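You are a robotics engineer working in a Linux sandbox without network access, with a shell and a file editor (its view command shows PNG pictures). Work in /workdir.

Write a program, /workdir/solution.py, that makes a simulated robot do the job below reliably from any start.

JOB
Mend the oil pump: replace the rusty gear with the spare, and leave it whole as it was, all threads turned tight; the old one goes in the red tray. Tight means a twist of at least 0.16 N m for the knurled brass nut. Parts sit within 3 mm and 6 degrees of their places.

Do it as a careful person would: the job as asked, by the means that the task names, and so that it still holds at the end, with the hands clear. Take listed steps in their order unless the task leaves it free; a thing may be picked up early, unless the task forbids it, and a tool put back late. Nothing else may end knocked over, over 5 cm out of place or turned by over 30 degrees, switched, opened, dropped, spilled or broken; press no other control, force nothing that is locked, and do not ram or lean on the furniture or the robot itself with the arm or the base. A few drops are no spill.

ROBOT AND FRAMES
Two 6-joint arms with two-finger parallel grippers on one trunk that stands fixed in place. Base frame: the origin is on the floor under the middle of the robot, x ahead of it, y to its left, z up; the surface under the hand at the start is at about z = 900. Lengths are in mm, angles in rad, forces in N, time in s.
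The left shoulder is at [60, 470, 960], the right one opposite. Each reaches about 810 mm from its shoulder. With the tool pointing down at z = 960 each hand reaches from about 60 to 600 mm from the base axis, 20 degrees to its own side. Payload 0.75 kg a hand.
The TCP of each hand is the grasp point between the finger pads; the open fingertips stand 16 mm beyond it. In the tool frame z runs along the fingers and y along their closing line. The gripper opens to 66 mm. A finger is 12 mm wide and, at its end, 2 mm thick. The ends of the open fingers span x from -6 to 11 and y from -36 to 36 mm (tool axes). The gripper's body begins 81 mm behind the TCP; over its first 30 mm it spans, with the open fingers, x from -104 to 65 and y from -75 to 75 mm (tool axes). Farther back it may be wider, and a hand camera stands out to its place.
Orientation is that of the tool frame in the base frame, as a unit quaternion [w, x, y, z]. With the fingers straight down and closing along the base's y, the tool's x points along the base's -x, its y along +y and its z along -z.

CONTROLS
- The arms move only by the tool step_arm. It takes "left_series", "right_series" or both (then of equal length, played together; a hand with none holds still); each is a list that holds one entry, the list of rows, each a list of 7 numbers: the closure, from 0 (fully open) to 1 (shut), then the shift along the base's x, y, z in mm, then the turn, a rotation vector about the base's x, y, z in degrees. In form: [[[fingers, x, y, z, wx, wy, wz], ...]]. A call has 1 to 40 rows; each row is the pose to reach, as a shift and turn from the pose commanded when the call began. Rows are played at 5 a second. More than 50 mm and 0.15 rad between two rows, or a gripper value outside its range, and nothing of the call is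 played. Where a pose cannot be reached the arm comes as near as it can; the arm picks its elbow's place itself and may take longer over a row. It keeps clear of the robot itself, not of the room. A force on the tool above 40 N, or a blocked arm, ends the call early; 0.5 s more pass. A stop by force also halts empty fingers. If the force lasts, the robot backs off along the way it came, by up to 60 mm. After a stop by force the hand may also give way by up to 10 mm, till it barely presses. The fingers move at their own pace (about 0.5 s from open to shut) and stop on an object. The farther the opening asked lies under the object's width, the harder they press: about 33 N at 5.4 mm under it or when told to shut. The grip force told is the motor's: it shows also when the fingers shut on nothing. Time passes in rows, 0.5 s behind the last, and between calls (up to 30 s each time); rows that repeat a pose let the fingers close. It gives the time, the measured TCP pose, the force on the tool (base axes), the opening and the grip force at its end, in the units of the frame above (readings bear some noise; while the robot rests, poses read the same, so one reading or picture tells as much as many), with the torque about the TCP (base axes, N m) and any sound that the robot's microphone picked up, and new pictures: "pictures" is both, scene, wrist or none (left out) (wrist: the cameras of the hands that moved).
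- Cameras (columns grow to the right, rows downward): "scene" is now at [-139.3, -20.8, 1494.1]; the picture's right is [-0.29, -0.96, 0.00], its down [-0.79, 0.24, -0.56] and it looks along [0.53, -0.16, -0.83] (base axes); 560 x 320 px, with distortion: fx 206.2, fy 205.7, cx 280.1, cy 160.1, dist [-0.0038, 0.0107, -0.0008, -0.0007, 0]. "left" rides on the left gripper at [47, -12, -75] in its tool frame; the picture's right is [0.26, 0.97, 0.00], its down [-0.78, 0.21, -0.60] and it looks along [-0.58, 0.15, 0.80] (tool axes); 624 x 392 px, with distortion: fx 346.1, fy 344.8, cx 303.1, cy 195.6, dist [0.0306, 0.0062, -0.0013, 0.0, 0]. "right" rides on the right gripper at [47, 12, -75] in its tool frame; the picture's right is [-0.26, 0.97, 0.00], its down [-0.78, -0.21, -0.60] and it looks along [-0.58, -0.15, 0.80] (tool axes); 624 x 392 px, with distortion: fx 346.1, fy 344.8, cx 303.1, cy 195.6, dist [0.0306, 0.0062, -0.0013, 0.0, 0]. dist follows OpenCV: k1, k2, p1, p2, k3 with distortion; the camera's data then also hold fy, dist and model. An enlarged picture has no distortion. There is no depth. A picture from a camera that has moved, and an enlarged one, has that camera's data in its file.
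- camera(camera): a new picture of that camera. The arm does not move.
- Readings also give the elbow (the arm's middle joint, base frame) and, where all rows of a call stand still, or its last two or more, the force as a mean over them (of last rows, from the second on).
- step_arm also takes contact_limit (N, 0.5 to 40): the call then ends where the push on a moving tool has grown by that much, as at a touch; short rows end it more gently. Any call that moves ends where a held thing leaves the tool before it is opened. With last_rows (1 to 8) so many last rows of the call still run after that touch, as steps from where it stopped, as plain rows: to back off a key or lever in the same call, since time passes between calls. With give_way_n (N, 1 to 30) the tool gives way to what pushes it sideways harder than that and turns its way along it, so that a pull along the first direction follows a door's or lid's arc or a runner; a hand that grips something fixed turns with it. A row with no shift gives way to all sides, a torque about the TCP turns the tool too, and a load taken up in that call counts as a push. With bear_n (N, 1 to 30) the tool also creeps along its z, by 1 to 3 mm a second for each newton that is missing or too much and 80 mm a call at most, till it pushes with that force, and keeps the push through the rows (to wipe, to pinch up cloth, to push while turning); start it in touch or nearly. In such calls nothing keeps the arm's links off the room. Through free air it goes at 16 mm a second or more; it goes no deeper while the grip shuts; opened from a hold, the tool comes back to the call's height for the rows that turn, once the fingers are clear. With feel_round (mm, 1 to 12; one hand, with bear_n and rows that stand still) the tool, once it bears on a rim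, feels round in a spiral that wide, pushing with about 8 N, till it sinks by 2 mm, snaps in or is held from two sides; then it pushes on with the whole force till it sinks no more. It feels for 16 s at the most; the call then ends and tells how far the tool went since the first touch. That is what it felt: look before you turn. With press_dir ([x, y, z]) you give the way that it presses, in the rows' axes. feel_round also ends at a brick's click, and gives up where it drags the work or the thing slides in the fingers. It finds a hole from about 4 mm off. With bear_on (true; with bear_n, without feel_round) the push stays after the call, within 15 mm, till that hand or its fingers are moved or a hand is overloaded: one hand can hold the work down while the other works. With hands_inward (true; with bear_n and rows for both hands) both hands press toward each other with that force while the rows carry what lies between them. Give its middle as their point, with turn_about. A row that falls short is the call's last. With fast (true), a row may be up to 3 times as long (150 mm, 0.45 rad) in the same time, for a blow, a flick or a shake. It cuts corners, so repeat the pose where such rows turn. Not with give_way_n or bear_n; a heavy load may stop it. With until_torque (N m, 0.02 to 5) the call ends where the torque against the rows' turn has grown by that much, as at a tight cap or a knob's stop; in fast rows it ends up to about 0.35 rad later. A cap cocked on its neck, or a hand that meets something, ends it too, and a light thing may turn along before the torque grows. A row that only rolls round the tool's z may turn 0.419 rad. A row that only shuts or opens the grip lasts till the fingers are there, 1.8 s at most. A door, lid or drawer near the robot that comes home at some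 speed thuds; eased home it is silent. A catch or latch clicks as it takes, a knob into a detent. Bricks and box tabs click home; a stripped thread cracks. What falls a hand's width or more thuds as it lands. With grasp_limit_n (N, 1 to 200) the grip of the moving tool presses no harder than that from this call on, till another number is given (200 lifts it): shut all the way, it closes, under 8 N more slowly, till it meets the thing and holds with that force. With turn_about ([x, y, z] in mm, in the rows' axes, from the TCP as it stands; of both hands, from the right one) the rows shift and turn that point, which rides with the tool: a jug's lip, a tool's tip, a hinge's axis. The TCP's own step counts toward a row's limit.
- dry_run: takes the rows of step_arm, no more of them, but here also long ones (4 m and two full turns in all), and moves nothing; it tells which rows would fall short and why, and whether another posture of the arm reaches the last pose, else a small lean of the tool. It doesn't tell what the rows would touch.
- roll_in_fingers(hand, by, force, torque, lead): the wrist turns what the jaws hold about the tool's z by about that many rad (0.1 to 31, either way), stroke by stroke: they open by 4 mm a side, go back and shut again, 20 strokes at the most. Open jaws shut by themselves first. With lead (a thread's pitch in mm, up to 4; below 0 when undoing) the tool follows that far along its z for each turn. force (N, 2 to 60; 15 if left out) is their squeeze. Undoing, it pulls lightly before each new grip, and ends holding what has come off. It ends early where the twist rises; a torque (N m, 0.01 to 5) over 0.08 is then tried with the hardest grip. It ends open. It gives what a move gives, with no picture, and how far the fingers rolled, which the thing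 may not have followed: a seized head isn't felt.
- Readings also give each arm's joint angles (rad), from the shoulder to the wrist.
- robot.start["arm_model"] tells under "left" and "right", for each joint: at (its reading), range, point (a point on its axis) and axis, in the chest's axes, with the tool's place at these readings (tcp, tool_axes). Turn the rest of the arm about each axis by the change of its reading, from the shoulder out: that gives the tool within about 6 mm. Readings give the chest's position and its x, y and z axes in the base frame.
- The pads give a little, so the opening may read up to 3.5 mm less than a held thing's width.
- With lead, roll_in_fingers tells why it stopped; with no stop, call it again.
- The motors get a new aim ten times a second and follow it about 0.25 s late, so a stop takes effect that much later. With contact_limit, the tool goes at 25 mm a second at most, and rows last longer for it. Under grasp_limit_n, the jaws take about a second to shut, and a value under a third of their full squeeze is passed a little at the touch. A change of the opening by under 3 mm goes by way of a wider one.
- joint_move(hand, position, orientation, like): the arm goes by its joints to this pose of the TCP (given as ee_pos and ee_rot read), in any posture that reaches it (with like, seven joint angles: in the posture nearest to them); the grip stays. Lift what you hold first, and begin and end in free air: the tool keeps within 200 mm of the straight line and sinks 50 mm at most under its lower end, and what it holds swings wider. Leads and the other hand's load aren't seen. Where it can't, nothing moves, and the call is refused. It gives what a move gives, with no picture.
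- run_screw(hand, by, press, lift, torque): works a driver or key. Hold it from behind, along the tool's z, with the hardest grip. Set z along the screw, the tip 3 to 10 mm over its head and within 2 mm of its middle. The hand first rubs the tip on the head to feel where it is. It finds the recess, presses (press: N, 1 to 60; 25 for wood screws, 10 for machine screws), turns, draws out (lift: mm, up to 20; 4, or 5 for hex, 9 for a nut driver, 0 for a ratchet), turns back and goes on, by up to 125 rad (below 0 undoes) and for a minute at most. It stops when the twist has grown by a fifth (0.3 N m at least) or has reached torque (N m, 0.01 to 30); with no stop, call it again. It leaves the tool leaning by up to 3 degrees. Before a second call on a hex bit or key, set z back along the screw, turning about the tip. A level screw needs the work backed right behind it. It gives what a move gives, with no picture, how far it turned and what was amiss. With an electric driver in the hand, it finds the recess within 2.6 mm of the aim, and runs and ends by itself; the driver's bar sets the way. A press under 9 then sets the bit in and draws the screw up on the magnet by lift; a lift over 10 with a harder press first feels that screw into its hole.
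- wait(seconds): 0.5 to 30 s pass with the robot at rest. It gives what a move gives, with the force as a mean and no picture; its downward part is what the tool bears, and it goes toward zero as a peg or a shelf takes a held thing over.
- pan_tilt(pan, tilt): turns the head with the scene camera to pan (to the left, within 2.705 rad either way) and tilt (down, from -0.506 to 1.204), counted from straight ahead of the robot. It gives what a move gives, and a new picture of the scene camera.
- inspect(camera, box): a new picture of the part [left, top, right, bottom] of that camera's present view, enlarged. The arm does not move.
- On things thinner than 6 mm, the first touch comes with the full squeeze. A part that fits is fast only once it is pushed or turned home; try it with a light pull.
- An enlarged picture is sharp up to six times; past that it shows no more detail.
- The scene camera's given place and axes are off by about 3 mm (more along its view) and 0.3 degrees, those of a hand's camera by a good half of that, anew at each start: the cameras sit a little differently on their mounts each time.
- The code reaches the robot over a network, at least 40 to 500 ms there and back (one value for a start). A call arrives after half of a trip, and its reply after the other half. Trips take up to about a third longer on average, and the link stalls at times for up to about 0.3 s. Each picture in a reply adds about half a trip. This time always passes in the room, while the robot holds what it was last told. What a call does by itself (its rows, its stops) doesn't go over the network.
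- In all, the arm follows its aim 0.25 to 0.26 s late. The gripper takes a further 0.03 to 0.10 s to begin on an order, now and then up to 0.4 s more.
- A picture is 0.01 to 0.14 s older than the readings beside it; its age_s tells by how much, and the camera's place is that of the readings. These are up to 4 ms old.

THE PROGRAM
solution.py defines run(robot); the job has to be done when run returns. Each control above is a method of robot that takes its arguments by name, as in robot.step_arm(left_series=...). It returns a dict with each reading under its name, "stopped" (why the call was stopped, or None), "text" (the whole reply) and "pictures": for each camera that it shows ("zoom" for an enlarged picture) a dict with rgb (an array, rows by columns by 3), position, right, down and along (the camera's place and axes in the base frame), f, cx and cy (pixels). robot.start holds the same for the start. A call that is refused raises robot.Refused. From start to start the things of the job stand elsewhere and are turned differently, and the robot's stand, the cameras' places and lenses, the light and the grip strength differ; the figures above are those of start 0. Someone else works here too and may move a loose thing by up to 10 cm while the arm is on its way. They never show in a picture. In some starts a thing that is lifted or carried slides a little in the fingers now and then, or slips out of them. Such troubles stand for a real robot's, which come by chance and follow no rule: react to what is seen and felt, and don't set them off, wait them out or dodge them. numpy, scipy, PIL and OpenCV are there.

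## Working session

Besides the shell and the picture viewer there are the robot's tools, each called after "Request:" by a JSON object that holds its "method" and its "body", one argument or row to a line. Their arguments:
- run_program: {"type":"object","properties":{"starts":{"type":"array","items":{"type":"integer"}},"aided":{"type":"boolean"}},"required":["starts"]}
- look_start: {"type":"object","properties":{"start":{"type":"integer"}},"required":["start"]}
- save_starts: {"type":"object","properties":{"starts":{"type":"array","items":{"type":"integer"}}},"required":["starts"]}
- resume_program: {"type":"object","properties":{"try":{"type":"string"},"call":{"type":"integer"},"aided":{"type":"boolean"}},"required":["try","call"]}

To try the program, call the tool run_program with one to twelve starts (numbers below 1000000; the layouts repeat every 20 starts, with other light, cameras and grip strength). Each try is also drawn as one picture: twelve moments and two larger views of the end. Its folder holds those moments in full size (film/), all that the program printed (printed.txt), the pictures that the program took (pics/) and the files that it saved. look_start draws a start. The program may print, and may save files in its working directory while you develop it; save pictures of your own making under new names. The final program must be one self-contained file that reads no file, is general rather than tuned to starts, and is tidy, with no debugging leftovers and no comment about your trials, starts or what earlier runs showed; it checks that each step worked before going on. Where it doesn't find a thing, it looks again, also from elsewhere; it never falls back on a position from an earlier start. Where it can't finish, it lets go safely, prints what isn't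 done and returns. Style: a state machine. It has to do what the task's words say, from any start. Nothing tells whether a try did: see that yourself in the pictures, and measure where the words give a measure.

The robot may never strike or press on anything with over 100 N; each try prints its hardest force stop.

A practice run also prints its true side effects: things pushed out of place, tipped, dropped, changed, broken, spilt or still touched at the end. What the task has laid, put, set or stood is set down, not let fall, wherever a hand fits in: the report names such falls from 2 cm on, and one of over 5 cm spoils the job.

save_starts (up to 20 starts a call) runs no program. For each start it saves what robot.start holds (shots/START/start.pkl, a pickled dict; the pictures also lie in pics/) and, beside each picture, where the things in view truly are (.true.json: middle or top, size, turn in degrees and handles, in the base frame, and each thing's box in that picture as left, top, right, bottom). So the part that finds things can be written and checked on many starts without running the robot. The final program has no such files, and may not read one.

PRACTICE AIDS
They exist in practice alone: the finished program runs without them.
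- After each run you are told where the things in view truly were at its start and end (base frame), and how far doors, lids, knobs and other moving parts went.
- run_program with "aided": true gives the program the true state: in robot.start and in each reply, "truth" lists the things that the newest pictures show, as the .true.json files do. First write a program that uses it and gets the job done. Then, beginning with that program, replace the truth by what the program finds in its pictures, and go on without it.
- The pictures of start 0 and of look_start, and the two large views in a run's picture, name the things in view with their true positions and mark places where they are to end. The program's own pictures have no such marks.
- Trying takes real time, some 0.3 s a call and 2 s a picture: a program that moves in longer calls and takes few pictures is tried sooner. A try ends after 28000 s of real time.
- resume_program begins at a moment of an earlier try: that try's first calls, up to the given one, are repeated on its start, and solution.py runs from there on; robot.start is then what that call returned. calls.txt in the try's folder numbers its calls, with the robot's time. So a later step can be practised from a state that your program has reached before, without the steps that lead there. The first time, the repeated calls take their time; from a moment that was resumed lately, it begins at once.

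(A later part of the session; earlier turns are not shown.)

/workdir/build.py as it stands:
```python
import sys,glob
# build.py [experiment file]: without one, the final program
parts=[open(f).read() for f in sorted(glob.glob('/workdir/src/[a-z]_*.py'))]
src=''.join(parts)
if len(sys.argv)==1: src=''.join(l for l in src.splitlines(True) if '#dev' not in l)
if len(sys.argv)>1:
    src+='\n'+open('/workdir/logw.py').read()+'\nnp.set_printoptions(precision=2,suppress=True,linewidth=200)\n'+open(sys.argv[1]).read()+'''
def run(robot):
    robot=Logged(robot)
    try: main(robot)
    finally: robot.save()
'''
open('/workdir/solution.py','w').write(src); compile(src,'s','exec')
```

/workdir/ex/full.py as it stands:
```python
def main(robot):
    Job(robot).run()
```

```bash
cd /workdir && cat src/b_vision.py
```

```text
# ---------------------------------------------------------------- pictures and edge fitting

BRIGHT, WARM, ORANGE = range(3)      # the channels in which edges are sought


class View:
    """One picture with its camera: T is the camera's pose, hidden marks pixels to ignore."""

    def __init__(self, picture):
        self.rgb = np.asarray(picture["rgb"])
        self.height, self.width = self.rgb.shape[:2]
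        axes = np.array([picture["right"], picture["down"], picture["along"]], float).T
        self.T = pose(picture["position"], Rotation.from_matrix(axes).as_matrix())
        self.f = np.array([picture["f"], picture.get("fy", picture["f"])], float)
        self.c = np.array([picture["cx"], picture["cy"]], float)
        self.dist = np.array(picture.get("dist", np.zeros(5)), float)
        self.hidden = np.zeros((self.height, self.width), bool)
        r, g, b = self.rgb.astype(np.float32).transpose(2, 0, 1)
        grey = (r + g + b) / 3
        self.channels = np.dstack([24 * np.sqrt(grey + 8), 20 * (r - b) / np.sqrt(grey + 30),
                                   40 * np.minimum(r - g, 1.5 * (g - b)) / np.sqrt(grey + 30)])
        self._slopes = {}

    def pixels(self, points):
        """Pixels of points that are given in the camera's own frame."""
        points = np.asarray(points, float)
        xy = np.clip(points[..., :2] / np.maximum(points[..., 2:], 1.0), -3, 3)
        k1, k2, p1, p2 = self.dist[:4]
        x, y = xy[..., 0], xy[..., 1]
        r2 = np.minimum(x * x + y * y, 2.5)
        radial = 1 + r2 * (k1 + k2 * r2)
        bent = np.stack([x * radial + 2 * p1 * x * y + p2 * (r2 + 2 * x * x),
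                         y * radial + 2 * p2 * x * y + p1 * (r2 + 2 * y * y)], -1)
        return bent * self.f + self.c

    def project(self, points):
        return self.pixels(apply(inv(self.T), points))

    def ray(self, pixel):
        K = np.array([[self.f[0], 0, self.c[0]], [0, self.f[1], self.c[1]], [0, 0, 1]])
        xy = cv2.undistortPoints(np.array([[pixel]], float), K, self.dist).ravel()
        return self.T[:3, :3] @ unit([xy[0], xy[1], 1])

    def at_height(self, pixel, z):
        d = self.ray(pixel)
        return self.T[:3, 3] + d * (z - self.T[2, 3]) / min(d[2], -1e-3)

    def shows(self, uv, margin=2):
        u, v = np.rint(uv[..., 0]).astype(int), np.rint(uv[..., 1]).astype(int)
        inside = (u >= margin) & (u < self.width - margin) & (v >= margin) & (v < self.height - margin)
        return inside & ~self.hidden[np.clip(v, 0, self.height - 1), np.clip(u, 0, self.width - 1)]

    def slope(self, uv, normal, channel, blur):
        """How steeply each sample's channel falls along its normal, at the pixels uv (samples x places x 2)."""
        if blur not in self._slopes:
            soft = cv2.GaussianBlur(self.channels, (0, 0), blur)
            self._slopes[blur] = [cv2.Sobel(soft, cv2.CV_32F, *order, ksize=3) * (math.hypot(blur, 1) / 3.2) for order in ((1, 0), (0, 1))]
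        uv, samples = uv.astype(np.float32), np.arange(len(uv))
        across, down = (cv2.remap(g, uv[..., 0], uv[..., 1], cv2.INTER_LINEAR)[samples, :, channel.astype(int)] for g in self._slopes[blur])
        return -(across * normal[:, :1] + down * normal[:, 1:])


class Solid:
    """A convex piece of a part. cue = (channel, sign, weight) tells how its outline shows:
    sign 1 where the piece is higher in that channel than its background, -1 lower, 0 either."""

    def __init__(self, points, cue=None):
        points = np.asarray(points, float)
        hull = ConvexHull(points)
        self.cue, self.corners = cue, points[hull.vertices]
        self.middle = self.corners.mean(0)
        self.radius = np.linalg.norm(self.corners - self.middle, axis=1).max()
        self.planes, face = np.unique(hull.equations.round(5), axis=0, return_inverse=True)
        face = face.ravel()
        edges = np.array([(face[i], face[j], *np.delete(hull.simplices[i], k)) for i, around in enumerate(hull.neighbors)
                          for k, j in enumerate(around) if i < j and face[i] != face[j]])
        self.faces, self.ends = edges[:, :2], points[edges[:, 2:]]

    def at(self, T):
        other = copy.copy(self)
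        other.corners, other.middle, other.ends = (apply(T, p) for p in (self.corners, self.middle, self.ends))
        normals = self.planes[:, :3] @ T[:3, :3].T
        other.planes = np.c_[normals, self.planes[:, 3] - normals @ T[:3, 3]]
        return other

    def gap(self, other):
        """The distance to another solid; beyond 20 mm it may be told too small."""
        coarse = math.dist(self.middle, other.middle) - self.radius - other.radius
        if coarse > 20:
            return coarse
        mine = np.arange(len(self.corners) + len(other.corners)) < len(self.corners)
        corners = np.r_[self.corners - self.middle, self.middle - other.corners]
        return nnls(np.c_[corners, 1e4 * mine, 1e4 * ~mine].T, [0, 0, 0, 1e4, 1e4], maxiter=500)[1]

    def outline(self, eye):
        front = self.planes[:, :3] @ eye + self.planes[:, 3] > 0
        return self.ends[front[self.faces[:, 0]] != front[self.faces[:, 1]]]

    def entry(self, eye, rays, margin=0.0):
        """The part of each ray's length at which it enters the solid; infinite where it does not."""
        start = self.planes[:, :3] @ eye + self.planes[:, 3] + margin
        rate = rays @ self.planes[:, :3].T
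        rate[np.abs(rate) < 1e-9] = 1e-9
        cross = -start / rate
        enter = np.where(rate < 0, cross, 0).max(1, initial=0)
        return np.where(enter < np.where(rate >= 0, cross, 1).min(1, initial=1), enter, np.inf)

    def hides(self, eye, points):
        rays = points - eye
        reach = np.clip(rays @ (self.middle - eye) / (rays ** 2).sum(1), 0, 1)
        hidden = np.linalg.norm(eye + rays * reach[:, None] - self.middle, axis=1) < self.radius
        if hidden.any():
            hidden[hidden] = self.entry(eye, rays[hidden], 0.25) < 1
        return hidden


class Line:
    """A crease on a face of a part, seen from the side that `facing` points to; the cue is that of its inside."""

    def __init__(self, points, cue, facing=Z, closed=True, inside=None):
        points = np.asarray(points, float)
        self.ends = np.stack([points, np.roll(points, -1, 0)], 1)[:None if closed else -1]
        self.middle = points.mean(0) if inside is None else np.asarray(inside, float)
        self.cue, self.facing = cue, np.asarray(facing, float)

    def at(self, T):
        other = copy.copy(self)
        other.ends, other.middle, other.facing = apply(T, self.ends), apply(T, self.middle), T[:3, :3] @ self.facing
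        return other

    def outline(self, eye):
        return self.ends if (eye - self.middle) @ self.facing > 0 else self.ends[:0]


def placed(shape, T):
    return [piece.at(T) for piece in shape]


class Edges:
    """Points on the edges of a part that a view should show, in the part's own frame.
    Others are solids, in the outer frame, that may stand in the way."""

    def __init__(self, view, part, T, others=(), spacing=4.0):
        local = inv(view.T) @ T
        eye = inv(local)[:3, 3]
        rows = [np.zeros((0, 12))]
        for piece in part:
            ends = piece.outline(eye) if piece.cue else ()
            if not len(ends):
                continue
            length = np.linalg.norm(np.diff(view.pixels(apply(local, ends)), axis=1)[:, 0], axis=1)
            length = np.minimum(length, 900) + 1e-6
            total = np.cumsum(length)
            marks = np.arange(spacing / 2, total[-1], spacing)
            k = np.searchsorted(total, marks)
            along = ends[k, 1] - ends[k, 0]
            at = ends[k, 1] - along * ((total[k] - marks) / length[k])[:, None]
            along /= np.linalg.norm(along, axis=1, keepdims=True)
            rows.append(np.c_[at, along, np.tile(np.r_[piece.middle, piece.cue], (len(k), 1))])
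        rows = np.vstack(rows)
        seen = apply(local, rows[:, :3])
        rows = rows[(seen[:, 2] > 15) & view.shows(view.pixels(seen), -12)]
        for solid in part:
            if isinstance(solid, Solid):
                rows = rows[~solid.hides(eye, rows[:, :3])]
        for solid in others:
            rows = rows[~solid.hides(view.T[:3, 3], apply(T, rows[:, :3]))]
        self.points, self.along, self.inside = rows[:, :3], rows[:, 3:6], rows[:, 6:9]
        self.channel, self.sign, self.weight = rows[:, 9:].T
        self.view = view

    def image(self, T):
        """Pixels of the samples and their outward normals, for the part at T."""
        local = inv(self.view.T) @ T
        uv, ahead, inside = (self.view.pixels(apply(local, p))
                             for p in (self.points, self.points + 0.3 * self.along, self.inside))
        normal = (ahead - uv)[:, ::-1] * [1, -1]
        normal /= np.linalg.norm(normal, axis=1, keepdims=True) + 1e-9
        return uv, normal * np.where(((uv - inside) * normal).sum(1) < 0, -1, 1)[:, None]

    def contrast(self, uv, normal, blur):
        s = self.view.slope(uv, normal, self.channel, blur)
        return np.where(self.sign[:, None] == 0, np.abs(s), s * self.sign[:, None]) * self.view.shows(uv)

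    def seek(self, T, reach):
        """For each sample: its normal, the pixel of the nearest strong edge along it, a weight, and its most weight."""
        uv, normal = self.image(T)
        step = max(0.5, reach / 10)
        offsets = np.arange(-reach - step, reach + 1.5 * step, step)
        s = self.contrast(uv[:, None] + normal[:, None] * offsets[:, None], normal, 0.7 if reach < 5 else 1.4)
        before, here, after = s[:, :-2], s[:, 1:-1], s[:, 2:]
        peak = (here >= before) & (here > after) & (here > 2) & (before != 0) & (after != 0)
        merit = np.where(peak, np.abs(here) / (np.abs(here) + 40) * np.exp(-(offsets[1:-1] / reach) ** 2), 0)
        i, k = np.arange(len(uv)), merit.argmax(1)
        a, b, c = before[i, k], here[i, k], after[i, k]
        offset = offsets[k + 1] + step * np.clip(0.5 * (a - c) / np.minimum(a - 2 * b + c, -1e-6), -0.5, 0.5)
        weight = np.where(peak[i, k], b * b / (b * b + 150), 0) * self.weight
        return normal, uv + normal * offset[:, None], weight, self.view.shows(uv) * self.weight

    def jacobian(self, T, normal):
        """Pixels along each normal for a shift and turn of the part (outer axes, about its origin)."""
        arm = self.points @ T[:3, :3].T
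        seen = apply(inv(self.view.T), arm + T[:3, 3])
        depth = np.maximum(seen[:, 2:], 1.0)
        g = normal * self.view.f / depth
        g = np.c_[g, -(g * seen[:, :2] / depth).sum(1)] @ self.view.T[:3, :3].T
        return np.c_[g, np.cross(arm, g)]


class Fit:
    """A fitted pose: support is the weight of the edge samples that agree with it, share its part of those in view,
    and information the inverse covariance that these samples give it."""

    def __init__(self, T, support=0.0, share=0.0, information=None):
        self.T, self.support, self.share, self.information = T, support, share, information
        self.merit = support * math.sqrt(share)

    def holds(self, support, share):
        return self.support >= support and self.share >= share


def best_of(fits, default=None):
    return max(fits, key=lambda fit: fit.merit, default=Fit(default))


def spread(mm, degrees, about=(0, 0, 0)):
    """The inverse of variances, for a pose whose turns go about a point that lies so far from its origin."""
    return carry(about).T @ np.linalg.inv(variances(mm, degrees)) @ carry(about)


def refine(view, part, T, prior, others=(), reaches=(7, 4, 2.5)):
    """Pulls the pose T of a part onto the edges of a view; prior is the inverse covariance of T."""
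    first = T
    for reach in reaches:
        edges = Edges(view, part, T, others)
        if not len(edges.points):
            return Fit(T)
        normal, target, weight, shown = edges.seek(T, reach)
        scale = max(0.5, reach / 4)
        for _ in range(4):
            miss = ((target - edges.image(T)[0]) * normal).sum(1)
            J = edges.jacobian(T, normal)
            w = weight / (1 + (miss / scale) ** 2) / (2.5 * scale) ** 2
            information = J.T @ (J * w[:, None])
            T = moved(T, np.linalg.solve(information + prior, J.T @ (miss * w) - prior @ difference(T, first)))
    support = weight @ np.exp(-(miss / 1.3) ** 2)
    return Fit(T, support, support / max(shown.sum(), 1.0), information)


def candidates(view, part, guesses, pixels, others, keep, on_level):
    """Slides each guessed pose across the picture by up to so many pixels; returns the best matching poses."""
    step = 2.0 if pixels < 25 else 3.0
    line = np.arange(-math.ceil(pixels / step), math.ceil(pixels / step) + 1) * step
    shifts = np.stack(np.meshgrid(line, line), -1).reshape(-1, 2)
    peaks = []
    for T in guesses:
        e = Edges(view, part, T, others, spacing=6.0)
        if len(e.points) < 5:
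            continue
        uv, normal = e.image(T)
        s = e.contrast(uv[:, None] + shifts, normal, 1.8)
        score = (e.weight @ (s / (np.abs(s) + 20))).reshape(len(line), -1).astype(np.float32)
        tops = np.flatnonzero(score >= cv2.dilate(score, np.ones((5, 5), np.uint8)))
        sight = apply(T, np.median(e.points, 0)) - view.T[:3, 3]
        for k in tops[np.argsort(-score.flat[tops])[:2]]:
            shift = view.T[:3, :2] @ (shifts[k] / view.f * (sight @ view.T[:3, 2]))
            if on_level:
                shift -= (sight + shift) * shift[2] / min((sight + shift)[2], -20)
            peaks.append((score.flat[k], shifted(T, shift)))
    return [T for _, T in sorted(peaks, key=lambda peak: -peak[0])[:keep]]


def locate(view, part, guesses, pixels, prior, others=(), keep=4, on_level=False):
    """The best fit of a part that lies within so many pixels of one of the guessed poses (on_level: and at its height)."""
    fits = [refine(view, part, T, prior, others) for T in candidates(view, part, guesses, pixels, others, keep, on_level)]
    return refine(view, part, best_of(fits, guesses[0]).T, prior, others, (3, 2))


class Map:
    """A view laid out on a level plane in front of the robot. Its tints are redness, yellowness and
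    brightness, each counted from that of the bare bench."""

    CELL = 2.5

    def __init__(self, view, z):
        x, y = np.meshgrid(np.arange(120, 800, self.CELL), np.arange(-800, 700, self.CELL), indexing="ij")
        self.points = np.dstack([x, y, np.full(x.shape, z)])
        self.eye = view.T[:3, 3]
        seen = apply(inv(view.T), self.points)
        uv = view.pixels(seen).astype(np.float32)
        self.shown = view.shows(uv) & (seen[..., 2] > 20)
        rgb = cv2.remap(cv2.GaussianBlur(view.rgb, (0, 0), 0.7), uv[..., 0], uv[..., 1], cv2.INTER_LINEAR).astype(np.float32)
        total = rgb.sum(2) + 30
        self.tints = np.dstack([(rgb[..., 0] - rgb[..., 1]) / total, (rgb[..., 1] - rgb[..., 2]) / total, np.log(total) / 5])
        ahead = self.shown & (np.abs(x - 450) < 170) & (np.abs(y) < 500)
        if ahead.any():
            self.tints -= np.median(self.tints[ahead], 0)

    def blurred(self, values, mm):
        return cv2.GaussianBlur((values * self.shown).astype(np.float32), (0, 0), mm / self.CELL)

    def blobs(self, tint, radius, known, near=None):
        """Places of patches with that tint and about that size, the likeliest first.
        What the known solids account for counts less."""
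        off = np.minimum(self.tints - tint, [1, 1, 0.03])
        like = np.exp(-(off ** 2).sum(2) / (2 * 0.06 ** 2))
        score = self.blurred(like, radius / 2) - self.blurred(like, radius * 1.3)
        window = np.ones((2 * int(radius / self.CELL) + 1,) * 2, np.uint8)
        peaks = (score >= cv2.dilate(score, window)) & (score > 0.04)
        points, score = self.points[peaks], score[peaks]
        score[np.any([solid.hides(self.eye, points) for solid in known] or [score < 0], 0)] *= 0.4
        if near is not None:
            score = score * (0.2 + np.exp(-((points - near)[:, :2] ** 2).sum(1) / 150.0 ** 2))
        return points[np.argsort(-score)]

    def roughness(self):
        """How much outline there is round each cell: little on the bare bench."""
        slope = np.linalg.norm(np.gradient(self.tints, axis=(0, 1)), axis=0).max(2)
        return self.blurred(np.clip(slope - 0.008, 0, 0.02) / 0.02, 12)

    def brink(self, point):
        """The bench's front edge before a point on it, where the lit top ends: (a point of the edge, the way inward)."""
        out, side = np.meshgrid(np.arange(60, 300, self.CELL), np.arange(-250, 400, 5.0), indexing="ij")
        brinks = []
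        for inward in map(level, np.arange(-20, 21, 2) * DEG):
            at = point - out[..., None] * inward + side[..., None] * np.cross(Z, inward)
            cell = ((at - self.points[0, 0]) / self.CELL).astype(np.float32)
            light = cv2.remap(self.tints[..., 2], cell[..., 1], cell[..., 0], cv2.INTER_LINEAR, borderMode=cv2.BORDER_REPLICATE)
            profile = np.median(light, 1)
            k = (profile < np.median(profile[:10]) - 0.035).argmax()
            brinks.append(((np.diff(profile[max(k - 3, 0):k + 4]) ** 2).sum(), point - out[k, 0] * inward, inward))
        return max(brinks, key=lambda brink: brink[0])[1:]
```

```bash
cd /workdir && python build.py ex/full.py && wc -l solution.py
```

```text
2001 solution.py
```

Request:
{"method": "run_program", "body": {
  "starts": [0,1,3,4,5,6],
  "aided": true
}}

```text
start 0: the program ran to its end; ended at 2166 s after 1094 calls; force stops 0; side effects: none; picture: runs/015_start0/film.png
truly, at the start (base frame, mm): oil pump body middle [429.0, -100.0, 932.0], turned -73.0 degrees; splined driving gear middle [424.0, -83.0, 952.0], turned -73.0 degrees; spare middle [369.0, 211.0, 924.0], turned 132.0 degrees; pump cover middle [429.0, -100.0, 957.0], turned -73.0 degrees; knurled brass nut middle [379.0, -61.0, 962.0], turned -73.0 degrees; knurled brass nut middle [448.0, -40.0, 962.0], turned -73.0 degrees; knurled brass nut middle [410.0, -160.0, 962.0], turned -73.0 degrees; knurled brass nut middle [479.0, -139.0, 962.0], turned -73.0 degrees; red tray top [579.0, 141.0, 904.0], turned -94.0 degrees; spare part block middle [367.0, 99.0, 909.0], turned -97.0 degrees; pliers handle middle [541.0, -62.0, 906.0], turned to -0.0 degrees (shut 0.0, open 14.0); red tray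 middle [579.0, 141.0, 915.0], turned -94.0 degrees; circlip pliers middle [571.0, -81.0, 905.0], turned -90.0 degrees; neutral switch middle [639.0, -146.0, 910.0], turned -135.0 degrees; inspection cover middle [400.0, 460.0, 904.0], turned -90.0 degrees; breather middle [642.0, -167.0, 907.0], turned 37.0 degrees
truly, at the end (base frame, mm): oil pump body middle [429.0, -100.0, 932.0], turned -73.0 degrees; splined driving gear middle [424.0, -83.0, 952.0], turned -72.0 degrees; spare middle [434.0, -117.0, 941.0], turned 153.0 degrees; pump cover middle [429.0, -100.0, 957.0], turned -73.0 degrees; knurled brass nut middle [379.0, -61.0, 962.0], turned 164.0 degrees; knurled brass nut middle [448.0, -40.0, 962.0], turned 120.0 degrees; knurled brass nut middle [410.0, -160.0, 962.0], turned -143.0 degrees; knurled brass nut middle [479.0, -139.0, 962.0], turned -59.0 degrees; rusty gear middle [576.0, 157.0, 928.0], turned -60.0 degrees; red tray top [579.0, 141.0, 904.0], turned -94.0 degrees; inspection cover middle [400.0, 460.0, 904.0], turned -90.0 degrees; leaflet middle [566.0, -451.0, 1033.0], turned -89.0 degrees; soak pan middle [615.0, 385.0, 925.0], turned -90.0 degrees; gauge lifter middle [680.0, 541.0, 1011.0], slid to -0.0 (shut 0.0, open 20.0); spare part block middle [367.0, 99.0, 909.0], turned -97.0 degrees
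truly, parts that move: pliers handle turns from 0 (shut) to 14 (open) degrees: -0 at the start, -0 to -0 on the way, -0 at the end; gauge lifter slides from 0 (shut) to 20 (open) mm: -0 at the start, -0 to -0 on the way, -0 at the end; spanners drawer slides from 0 (shut) to 400 (open) mm: 0 at the start, 0 to 0 on the way, 0 at the end; hosed input shaft turns from 0 (shut) to 360 (open) degrees: -0 at the start, -0 to -0 on the way, -0 at the end
[1094] The pump is mended and the rusty gear is in the red tray.

start 1: the program ran to its end; ended at 2514 s after 1336 calls; force stops 0; side effects: none; picture: runs/015_start1/film.png
truly, at the start (base frame, mm): oil pump body middle [463.0, -118.0, 932.0], turned -102.0 degrees; splined driving gear middle [467.0, -100.0, 952.0], turned -102.0 degrees; spare middle [434.0, 172.0, 922.0], turned -100.0 degrees; pump cover middle [463.0, -118.0, 957.0], turned -102.0 degrees; knurled brass nut middle [439.0, -60.0, 962.0], turned -102.0 degrees; knurled brass nut middle [509.0, -74.0, 962.0], turned -102.0 degrees; knurled brass nut middle [417.0, -161.0, 962.0], turned -102.0 degrees; knurled brass nut middle [488.0, -176.0, 962.0], turned -102.0 degrees; red tray top [618.0, 168.0, 904.0], turned -73.0 degrees; spare part block middle [422.0, 93.0, 909.0], turned -76.0 degrees; steel tongs middle [466.0, -936.0, 908.0], turned -90.0 degrees; leaflet middle [588.0, -462.0, 1033.0], turned -88.0 degrees; red tray middle [618.0, 168.0, 915.0], turned -73.0 degrees; pliers handle middle [591.0, -62.0, 906.0], turned to -0.0 degrees (shut 0.0, open 14.0)
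truly, at the end (base frame, mm): oil pump body middle [463.0, -118.0, 932.0], turned -102.0 degrees; splined driving gear middle [467.0, -100.0, 952.0], turned -102.0 degrees; pump cover middle [464.0, -118.0, 957.0], turned -102.0 degrees; knurled brass nut middle [439.0, -60.0, 962.0], turned 78.0 degrees; knurled brass nut middle [509.0, -75.0, 962.0], turned -176.0 degrees; knurled brass nut middle [417.0, -162.0, 962.0], turned 174.0 degrees; knurled brass nut middle [488.0, -176.0, 962.0], turned -144.0 degrees; rusty gear middle [610.0, 178.0, 928.0], turned -30.0 degrees; red tray top [618.0, 168.0, 904.0], turned -73.0 degrees; inspection cover middle [450.0, 460.0, 904.0], turned -90.0 degrees; leaflet middle [588.0, -462.0, 1033.0], turned -88.0 degrees
truly, parts that move: pliers handle turns from 0 (shut) to 14 (open) degrees: -0 at the start, -0 to -0 on the way, -0 at the end; spanners drawer slides from 0 (shut) to 400 (open) mm: 0 at the start, 0 to 0 on the way, 0 at the end; hosed input shaft turns from 0 (shut) to 360 (open) degrees: -0 at the start, -0 to -0 on the way, -0 at the end
[107] UNDO_NUT: the fingers shut to 0 mm on the nut 1
[113] UNDO_NUT: the nut 1 does not show on the pump
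[1336] The pump is mended and the rusty gear is in the red tray.

start 3: the program ran to its end; ended at 1404 s after 834 calls; force stops 0; side effects: none; picture: runs/015_start3/film.png
truly, at the start (base frame, mm): oil pump body middle [362.0, -137.0, 932.0], turned -112.0 degrees; splined driving gear middle [369.0, -120.0, 952.0], turned -112.0 degrees; spare middle [396.0, 144.0, 924.0], turned -142.0 degrees; pump cover middle [362.0, -137.0, 957.0], turned -112.0 degrees; knurled brass nut middle [348.0, -75.0, 962.0], turned -112.0 degrees; knurled brass nut middle [415.0, -102.0, 962.0], turned -112.0 degrees; knurled brass nut middle [309.0, -171.0, 962.0], turned -112.0 degrees; knurled brass nut middle [375.0, -199.0, 962.0], turned -112.0 degrees; red tray top [510.0, 83.0, 904.0], turned -92.0 degrees; spare part block middle [335.0, 50.0, 909.0], turned -90.0 degrees; pliers handle middle [491.0, -112.0, 906.0], turned to -0.0 degrees (shut 0.0, open 14.0); red tray middle [510.0, 83.0, 915.0], turned -92.0 degrees; circlip pliers middle [521.0, -131.0, 905.0], turned -90.0 degrees; neutral switch middle [589.0, -196.0, 910.0], turned -135.0 degrees; breather middle [592.0, -217.0, 907.0], turned 37.0 degrees; washer middle [590.0, -238.0, 901.0], turned -90.0 degrees
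truly, at the end (base frame, mm): oil pump body middle [362.0, -137.0, 932.0], turned -112.0 degrees; splined driving gear middle [368.0, -121.0, 952.0], turned -112.0 degrees; spare middle [355.0, -154.0, 941.0], turned -157.0 degrees; pump cover middle [362.0, -137.0, 957.0], turned -113.0 degrees; knurled brass nut middle [348.0, -75.0, 962.0], turned -49.0 degrees; knurled brass nut middle [415.0, -102.0, 962.0], turned -57.0 degrees; knurled brass nut middle [309.0, -171.0, 962.0], turned 128.0 degrees; knurled brass nut middle [375.0, -199.0, 962.0], turned -171.0 degrees; rusty gear middle [509.0, 98.0, 928.0], turned -63.0 degrees; red tray top [510.0, 83.0, 904.0], turned -92.0 degrees; inspection cover middle [350.0, 410.0, 904.0], turned -90.0 degrees; leaflet middle [490.0, -523.0, 1033.0], turned -94.0 degrees; gauge lifter middle [630.0, 491.0, 1011.0], slid to -0.0 (shut 0.0, open 20.0); soak pan middle [565.0, 335.0, 925.0], turned -90.0 degrees; dial gauge middle [645.0, 510.0, 1005.0], turned -90.0 degrees
truly, parts that move: pliers handle turns from 0 (shut) to 14 (open) degrees: -0 at the start, -0 to -0 on the way, -0 at the end; gauge lifter slides from 0 (shut) to 20 (open) mm: -0 at the start, -0 to -0 on the way, -0 at the end; bolted input shaft turns from 0 (shut) to 360 (open) degrees: 0 at the start, 0 to 0 on the way, 0 at the end; spanners drawer slides from 0 (shut) to 400 (open) mm: 0 at the start, 0 to 0 on the way, 0 at the end
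[458] FIT_COVER: the pump does not show where it was
[834] The pump is mended and the rusty gear is in the red tray.

start 4: the program ran to its end; ended at 1552 s after 792 calls; force stops 0; side effects: none; picture: runs/015_start4/film.png
truly, at the start (base frame, mm): oil pump body middle [370.0, -130.0, 932.0], turned -89.0 degrees; splined driving gear middle [369.0, -112.0, 952.0], turned -89.0 degrees; spare middle [332.0, 94.0, 924.0], turned -134.0 degrees; pump cover middle [370.0, -130.0, 957.0], turned -89.0 degrees; knurled brass nut middle [333.0, -78.0, 962.0], turned -89.0 degrees; knurled brass nut middle [405.0, -77.0, 962.0], turned -89.0 degrees; knurled brass nut middle [335.0, -182.0, 962.0], turned -89.0 degrees; knurled brass nut middle [407.0, -181.0, 962.0], turned -89.0 degrees; red tray top [548.0, 217.0, 904.0], turned -82.0 degrees; spare part block middle [372.0, 232.0, 909.0], turned -94.0 degrees; leaflet middle [569.0, -342.0, 1033.0], turned -90.0 degrees; pliers handle middle [542.0, 37.0, 906.0], turned to -0.0 degrees (shut 0.0, open 14.0); red tray middle [548.0, 217.0, 915.0], turned -82.0 degrees; circlip pliers middle [571.0, 19.0, 905.0], turned -90.0 degrees; cap nut middle [643.0, -102.0, 904.0], turned -90.0 degrees; washer middle [640.0, -88.0, 901.0], turned -90.0 degrees
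truly, at the end (base frame, mm): oil pump body middle [370.0, -130.0, 932.0], turned -89.0 degrees; splined driving gear middle [369.0, -112.0, 952.0], turned -89.0 degrees; pump cover middle [370.0, -129.0, 957.0], turned -89.0 degrees; knurled brass nut middle [333.0, -78.0, 962.0], turned -15.0 degrees; knurled brass nut middle [405.0, -77.0, 962.0], turned -19.0 degrees; knurled brass nut middle [335.0, -182.0, 962.0], turned -180.0 degrees; knurled brass nut middle [407.0, -181.0, 962.0], turned -116.0 degrees; rusty gear middle [540.0, 230.0, 928.0], turned -30.0 degrees; red tray top [548.0, 217.0, 904.0], turned -82.0 degrees; inspection cover middle [400.0, 560.0, 904.0], turned -90.0 degrees; spare part block middle [372.0, 232.0, 909.0], turned -94.0 degrees; leaflet middle [569.0, -342.0, 1033.0], turned -90.0 degrees; soak pan middle [615.0, 485.0, 925.0], turned -90.0 degrees; spanners drawer middle [459.0, -500.0, 740.0], slid to 0.0 (shut 0.0, open 400.0); red tray middle [548.0, 217.0, 915.0], turned -82.0 degrees
truly, parts that move: pliers handle turns from 0 (shut) to 14 (open) degrees: -0 at the start, -0 to -0 on the way, -0 at the end; spanners drawer slides from 0 (shut) to 400 (open) mm: 0 at the start, 0 to 0 on the way, 0 at the end; bearings drawer slides from 0 (shut) to 400 (open) mm: 0 at the start, 0 to 0 on the way, 0 at the end
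[392] FIT_COVER: the cover is not where it was
[792] The pump is mended and the rusty gear is in the red tray.

start 5: the program ran to its end; ended at 1137 s after 626 calls; force stops 0; side effects: none; picture: runs/015_start5/film.png
truly, at the start (base frame, mm): oil pump body middle [334.0, -28.0, 932.0], turned -104.0 degrees; splined driving gear middle [339.0, -10.0, 952.0], turned -104.0 degrees; spare middle [471.0, 51.0, 924.0], turned -155.0 degrees; pump cover middle [334.0, -28.0, 957.0], turned -104.0 degrees; knurled brass nut middle [312.0, 32.0, 962.0], turned -104.0 degrees; knurled brass nut middle [382.0, 14.0, 962.0], turned -104.0 degrees; knurled brass nut middle [287.0, -69.0, 962.0], turned -104.0 degrees; knurled brass nut middle [356.0, -87.0, 962.0], turned -104.0 degrees; red tray top [507.0, 184.0, 904.0], turned -76.0 degrees; spare part block middle [332.0, 187.0, 909.0], turned -82.0 degrees; pliers handle middle [491.0, -12.0, 906.0], turned to -0.0 degrees (shut 0.0, open 14.0); red tray middle [507.0, 184.0, 915.0], turned -76.0 degrees; circlip pliers middle [521.0, -31.0, 905.0], turned -90.0 degrees; neutral switch middle [589.0, -96.0, 910.0], turned -135.0 degrees; breather middle [592.0, -117.0, 907.0], turned 37.0 degrees; washer middle [590.0, -138.0, 901.0], turned -90.0 degrees
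truly, at the end (base frame, mm): oil pump body middle [334.0, -28.0, 932.0], turned -104.0 degrees; splined driving gear middle [339.0, -10.0, 952.0], turned -104.0 degrees; spare middle [269.0, 109.0, 924.0], turned 180.0 degrees; pump cover middle [331.0, -313.0, 911.0], turned -90.0 degrees; knurled brass nut middle [319.0, -160.0, 909.0], turned 127.0 degrees; knurled brass nut middle [301.0, -212.0, 909.0], turned 144.0 degrees; knurled brass nut middle [340.0, -200.0, 909.0], turned 157.0 degrees; knurled brass nut middle [369.0, -170.0, 909.0], turned 155.0 degrees; rusty gear middle [511.0, 198.0, 928.0], turned -30.0 degrees; red tray top [507.0, 184.0, 904.0], turned -76.0 degrees; inspection cover middle [350.0, 510.0, 904.0], turned -90.0 degrees; leaflet middle [503.0, -418.0, 1033.0], turned -91.0 degrees; spare part block middle [332.0, 187.0, 909.0], turned -82.0 degrees; soak pan middle [565.0, 435.0, 925.0], turned -90.0 degrees; gauge lifter middle [630.0, 591.0, 1011.0], slid to -0.0 (shut 0.0, open 20.0); spanners drawer middle [410.0, -550.0, 740.0], slid to 0.0 (shut 0.0, open 400.0)
truly, parts that move: pliers handle turns from 0 (shut) to 14 (open) degrees: -0 at the start, -0 to -0 on the way, -0 at the end; spanners drawer slides from 0 (shut) to 400 (open) mm: 0 at the start, 0 to 0 on the way, 0 at the end; gauge lifter slides from 0 (shut) to 20 (open) mm: -0 at the start, -0 to -0 on the way, -0 at the end
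[591] FIT_GEAR: the pump does not show past the load
[596] FIT_GEAR: the pump does not show past the load
[601] FIT_GEAR: the pump does not show past the load
[606] FIT_GEAR: the pump does not show past the load
[626] Not done: FIT_GEAR spare, FIT_COVER cover, FIT_NUT nut 1, FIT_NUT nut 2, FIT_NUT nut 3, FIT_NUT nut 4, INSPECT

start 6: the program ran to its end; ended at 2080 s after 1227 calls; force stops 0; side effects: none; picture: runs/015_start6/film.png
truly, at the start (base frame, mm): oil pump body middle [389.0, -52.0, 932.0], turned -100.0 degrees; splined driving gear middle [392.0, -34.0, 952.0], turned -100.0 degrees; spare middle [405.0, 281.0, 924.0], turned 151.0 degrees; pump cover middle [389.0, -52.0, 957.0], turned -100.0 degrees; knurled brass nut middle [362.0, 5.0, 962.0], turned -100.0 degrees; knurled brass nut middle [433.0, -7.0, 962.0], turned -100.0 degrees; knurled brass nut middle [344.0, -97.0, 962.0], turned -100.0 degrees; knurled brass nut middle [415.0, -110.0, 962.0], turned -100.0 degrees; red tray top [546.0, 160.0, 904.0], turned -85.0 degrees; spare part block middle [361.0, 139.0, 909.0], turned -85.0 degrees; red tray middle [546.0, 160.0, 915.0], turned -85.0 degrees; pliers handle middle [541.0, -12.0, 906.0], turned to -0.0 degrees (shut 0.0, open 14.0); circlip pliers middle [571.0, -31.0, 905.0], turned -90.0 degrees; inspection cover middle [400.0, 510.0, 904.0], turned -90.0 degrees; neutral switch middle [639.0, -96.0, 910.0], turned -135.0 degrees; breather middle [642.0, -117.0, 907.0], turned 37.0 degrees
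truly, at the end (base frame, mm): oil pump body middle [388.0, -52.0, 932.0], turned -100.0 degrees; splined driving gear middle [391.0, -35.0, 952.0], turned -100.0 degrees; spare middle [385.0, -70.0, 941.0], turned 156.0 degrees; pump cover middle [388.0, -53.0, 957.0], turned -99.0 degrees; knurled brass nut middle [361.0, 5.0, 962.0], turned -146.0 degrees; knurled brass nut middle [432.0, -7.0, 962.0], turned 132.0 degrees; knurled brass nut middle [344.0, -98.0, 962.0], turned 138.0 degrees; knurled brass nut middle [415.0, -110.0, 962.0], turned -122.0 degrees; rusty gear middle [473.0, 139.0, 919.0], turned -118.0 degrees; red tray top [546.0, 160.0, 904.0], turned -85.0 degrees; inspection cover middle [400.0, 510.0, 904.0], turned -90.0 degrees; leaflet middle [555.0, -426.0, 1033.0], turned -90.0 degrees; spare part block middle [361.0, 139.0, 909.0], turned -85.0 degrees; soak pan middle [615.0, 435.0, 925.0], turned -90.0 degrees; spanners drawer middle [460.0, -550.0, 740.0], slid to 0.0 (shut 0.0, open 400.0)
truly, parts that move: pliers handle turns from 0 (shut) to 14 (open) degrees: -0 at the start, -0 to -0 on the way, -0 at the end; spanners drawer slides from 0 (shut) to 400 (open) mm: 0 at the start, 0 to 0 on the way, 0 at the end
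[521] SCRAP_GEAR: the left arm stopped: stopped in row 8 (left hand): the held thing left the tool; the commanded pose is now the measured one
[523] the rusty gear slipped out of the fingers
[528] SCRAP_GEAR: no hand can take the rusty gear as it needs to be
[530] SCRAP_GEAR: no hand can take the rusty gear as it needs to be
[532] SCRAP_GEAR: no hand can take the rusty gear as it needs to be
[1222] INSPECT: the rusty gear is not in the tray
[1227] Not done: SCRAP_GEAR rusty gear
```

```bash
cd /workdir && ls runs/ | tail -8; ls runs/015_start0 | head -20; for s in 0 1 3 4 5 6; do echo "--- $s"; grep -E "==|!!" runs/015_start$s/log.txt | sed -E 's/ +/ /g' | tr '\n' ';' | cut -c1-1800; echo; done
```

```text
013_start2
014_start2
015_start0
015_start1
015_start3
015_start4
015_start5
015_start6
calls.txt
ck_0.b64
ck_1019.b64
ck_1036.b64
ck_1052.b64
ck_1069.b64
ck_1087.b64
ck_1093.b64
ck_12.b64
ck_145.b64
ck_209.b64
ck_402.b64
ck_431.b64
ck_490.b64
ck_560.b64
ck_605.b64
ck_687.b64
ck_77.b64
ck_780.b64
ck_857.b64
--- 0
 0 0.0 == SURVEY cpu 1; 12 21.1 == UNDO_NUT nut 1 cpu 5; 77 158.2 == UNDO_NUT nut 2 cpu 7; 145 304.3 == UNDO_NUT nut 3 cpu 10; 209 441.0 == UNDO_NUT nut 4 cpu 12; 402 844.7 == LIFT_COVER cover cpu 17; 431 896.1 == SCRAP_GEAR rusty gear cpu 20; 490 994.4 == FIT_GEAR spare cpu 29; 560 1122.1 == FIT_COVER cover cpu 36; 605 1196.6 == FIT_NUT nut 1 cpu 39; 687 1355.4 == FIT_NUT nut 2 cpu 43; 780 1552.0 == FIT_NUT nut 3 cpu 47; 857 1702.6 == FIT_NUT nut 4 cpu 50;1019 2015.8 == TIGHTEN nut 1 cpu 57;1036 2049.4 == TIGHTEN nut 2 cpu 59;1052 2080.8 == TIGHTEN nut 3 cpu 62;1069 2110.7 == TIGHTEN nut 4 cpu 64;1087 2147.2 == INSPECT cpu 67;1093 2159.9 == FINISH cpu 69;1094 2165.9 !! The pump is mended and the rusty gear is in the red tray.;

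--- 1
 0 0.0 == SURVEY cpu 1; 12 20.9 == UNDO_NUT nut 1 cpu 8; 107 244.3 !! UNDO_NUT: the fingers shut to 0 mm on the nut 1; 110 249.0 == UNDO_NUT nut 1 cpu 12; 113 253.7 !! UNDO_NUT: the nut 1 does not show on the pump; 115 257.2 == FIND nut 1 cpu 14; 120 266.1 == UNDO_NUT nut 2 cpu 15; 215 440.5 == UNDO_NUT nut 3 cpu 18; 277 561.4 == UNDO_NUT nut 4 cpu 20; 486 959.6 == LIFT_COVER cover cpu 25; 511 992.9 == SCRAP_GEAR rusty gear cpu 28; 568 1079.5 == FIT_GEAR spare cpu 37; 636 1196.9 == FIT_COVER cover cpu 46; 680 1256.5 == FIT_NUT nut 1 cpu 48; 846 1596.7 == FIT_NUT nut 2 cpu 59; 944 1770.4 == FIT_NUT nut 3 cpu 63;1025 1919.7 == FIT_NUT nut 4 cpu 67;1257 2367.6 == TIGHTEN nut 1 cpu 74;1277 2406.3 == TIGHTEN nut 2 cpu 79;1292 2430.8 == TIGHTEN nut 3 cpu 81;1308 2456.1 == TIGHTEN nut 4 cpu 83;1329 2496.1 == INSPECT cpu 85;1335 2508.8 == FINISH cpu 87;1336 2514.1 !! The pump is mended and the rusty gear is in the red tray.;

--- 3
 0 0.0 == SURVEY cpu 1; 12 16.8 == UNDO_NUT nut 1 cpu 4; 73 127.7 == UNDO_NUT nut 2 cpu 7; 136 245.1 == UNDO_NUT nut 3 cpu 10; 198 356.6 == UNDO_NUT nut 4 cpu 12; 264 484.2 == LIFT_COVER cover cpu 15; 289 514.7 == SCRAP_GEAR rusty gear cpu 17; 344 587.0 == FIT_GEAR spare cpu 26; 409 679.9 == FIT_COVER cover cpu 33; 458 744.3 !! FIT_COVER: the pump does not show where it was; 460 746.6 == FIT_NUT nut 1 cpu 35; 536 880.3 == FIT_NUT nut 2 cpu 40; 615 1019.6 == FIT_NUT nut 3 cpu 44; 688 1142.1 == FIT_NUT nut 4 cpu 47; 766 1282.1 == TIGHTEN nut 1 cpu 51; 781 1312.8 == TIGHTEN nut 2 cpu 53; 796 1337.8 == TIGHTEN nut 3 cpu 55; 812 1363.4 == TIGHTEN nut 4 cpu 57; 827 1386.0 == INSPECT cpu 59; 833 1399.5 == FINISH cpu 60; 834 1404.2 !! The pump is mended and the rusty gear is in the red tray.;

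--- 4
 0 0.0 == SURVEY cpu 1; 12 20.6 == UNDO_NUT nut 1 cpu 5; 79 165.6 == UNDO_NUT nut 2 cpu 7; 144 305.5 == UNDO_NUT nut 3 cpu 10; 208 442.5 == UNDO_NUT nut 4 cpu 13; 271 580.7 == LIFT_COVER cover cpu 17; 296 620.8 == SCRAP_GEAR rusty gear cpu 19; 351 708.8 == FIT_GEAR spare cpu 27; 389 778.5 == FIT_COVER cover cpu 32; 392 784.5 !! FIT_COVER: the cover is not where it was; 395 792.3 == FIND cover cpu 34; 398 796.1 == FIT_COVER cover cpu 35; 441 861.3 == FIT_NUT nut 1 cpu 38; 510 995.8 == FIT_NUT nut 2 cpu 42; 578 1127.0 == FIT_NUT nut 3 cpu 45; 651 1265.2 == FIT_NUT nut 4 cpu 48; 724 1412.4 == TIGHTEN nut 1 cpu 52; 738 1439.7 == TIGHTEN nut 2 cpu 54; 753 1466.9 == TIGHTEN nut 3 cpu 56; 769 1494.7 == TIGHTEN nut 4 cpu 58; 785 1531.5 == INSPECT cpu 61; 791 1546.2 == FINISH cpu 62; 792 1551.4 !! The pump is mended and the rusty gear is in the red tray.;

--- 5
 0 0.0 == SURVEY cpu 1; 12 19.5 == UNDO_NUT nut 1 cpu 5; 136 268.6 == UNDO_NUT nut 2 cpu 10; 201 393.9 == UNDO_NUT nut 3 cpu 12; 267 520.0 == UNDO_NUT nut 4 cpu 15; 513 961.4 == LIFT_COVER cover cpu 21; 541 1000.4 == SCRAP_GEAR rusty gear cpu 24; 573 1049.8 == FIT_GEAR spare cpu 31; 591 1089.1 !! FIT_GEAR: the pump does not show past the load; 594 1094.0 == FIT_GEAR spare cpu 34; 596 1096.2 !! FIT_GEAR: the pump does not show past the load; 599 1101.1 == FIT_GEAR spare cpu 35; 601 1103.4 !! FIT_GEAR: the pump does not show past the load; 604 1108.1 == FIT_GEAR spare cpu 36; 606 1110.3 !! FIT_GEAR: the pump does not show past the load; 609 1114.9 == FINISH cpu 37; 626 1136.5 !! Not done: FIT_GEAR spare, FIT_COVER cover, FIT_NUT nut 1, FIT_NUT nut 2, FIT_NUT nut 3, FIT_NUT nut 4, INSPECT;

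--- 6
 0 0.0 == SURVEY cpu 1; 12 18.0 == UNDO_NUT nut 1 cpu 5; 118 207.5 == UNDO_NUT nut 2 cpu 10; 186 334.4 == UNDO_NUT nut 3 cpu 13; 252 454.8 == UNDO_NUT nut 4 cpu 15; 454 802.4 == LIFT_COVER cover cpu 20; 482 839.1 == SCRAP_GEAR rusty gear cpu 23; 521 897.9 !! SCRAP_GEAR: the left arm stopped: stopped in row 8 (left hand): the held thing left the tool; the commanded pose is now the measured one; 523 899.7 !! the rusty gear slipped out of the fingers; 524 900.7 == FIND rusty gear cpu 31; 528 906.1 == SCRAP_GEAR rusty gear cpu 33; 528 906.1 !! SCRAP_GEAR: no hand can take the rusty gear as it needs to be; 530 911.6 == SCRAP_GEAR rusty gear cpu 34; 530 911.6 !! SCRAP_GEAR: no hand can take the rusty gear as it needs to be; 532 915.0 == SCRAP_GEAR rusty gear cpu 35; 532 915.0 !! SCRAP_GEAR: no hand can take the rusty gear as it needs to be; 534 917.4 == FIT_GEAR spare cpu 36; 624 1047.1 == FIT_COVER cover cpu 59; 669 1105.4 == FIT_NUT nut 1 cpu 62; 807 1380.5 == FIT_NUT nut 2 cpu 68; 884 1513.3 == FIT_NUT nut 3 cpu 72; 958 1637.1 == FIT_NUT nut 4 cpu 75;1153 1957.8 == TIGHTEN nut 1 cpu 82;1172 1995.6 == TIGHTEN nut 2 cpu 87;1187 2018.6 == TIGHTEN nut 3 cpu 88;1203 2043.7 == TIGHTEN nut 4 cpu 90;1220 2068.3 == INSPECT cpu 93;1222 2070.9 !! INSPECT: the rusty gear is not in the tray;1224 2073.7 == INSPECT cpu 94;1226 2075.0 == FINISH cpu 94;1227 2079.7 !! Not done: SCRAP_GEAR rusty gear;
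```

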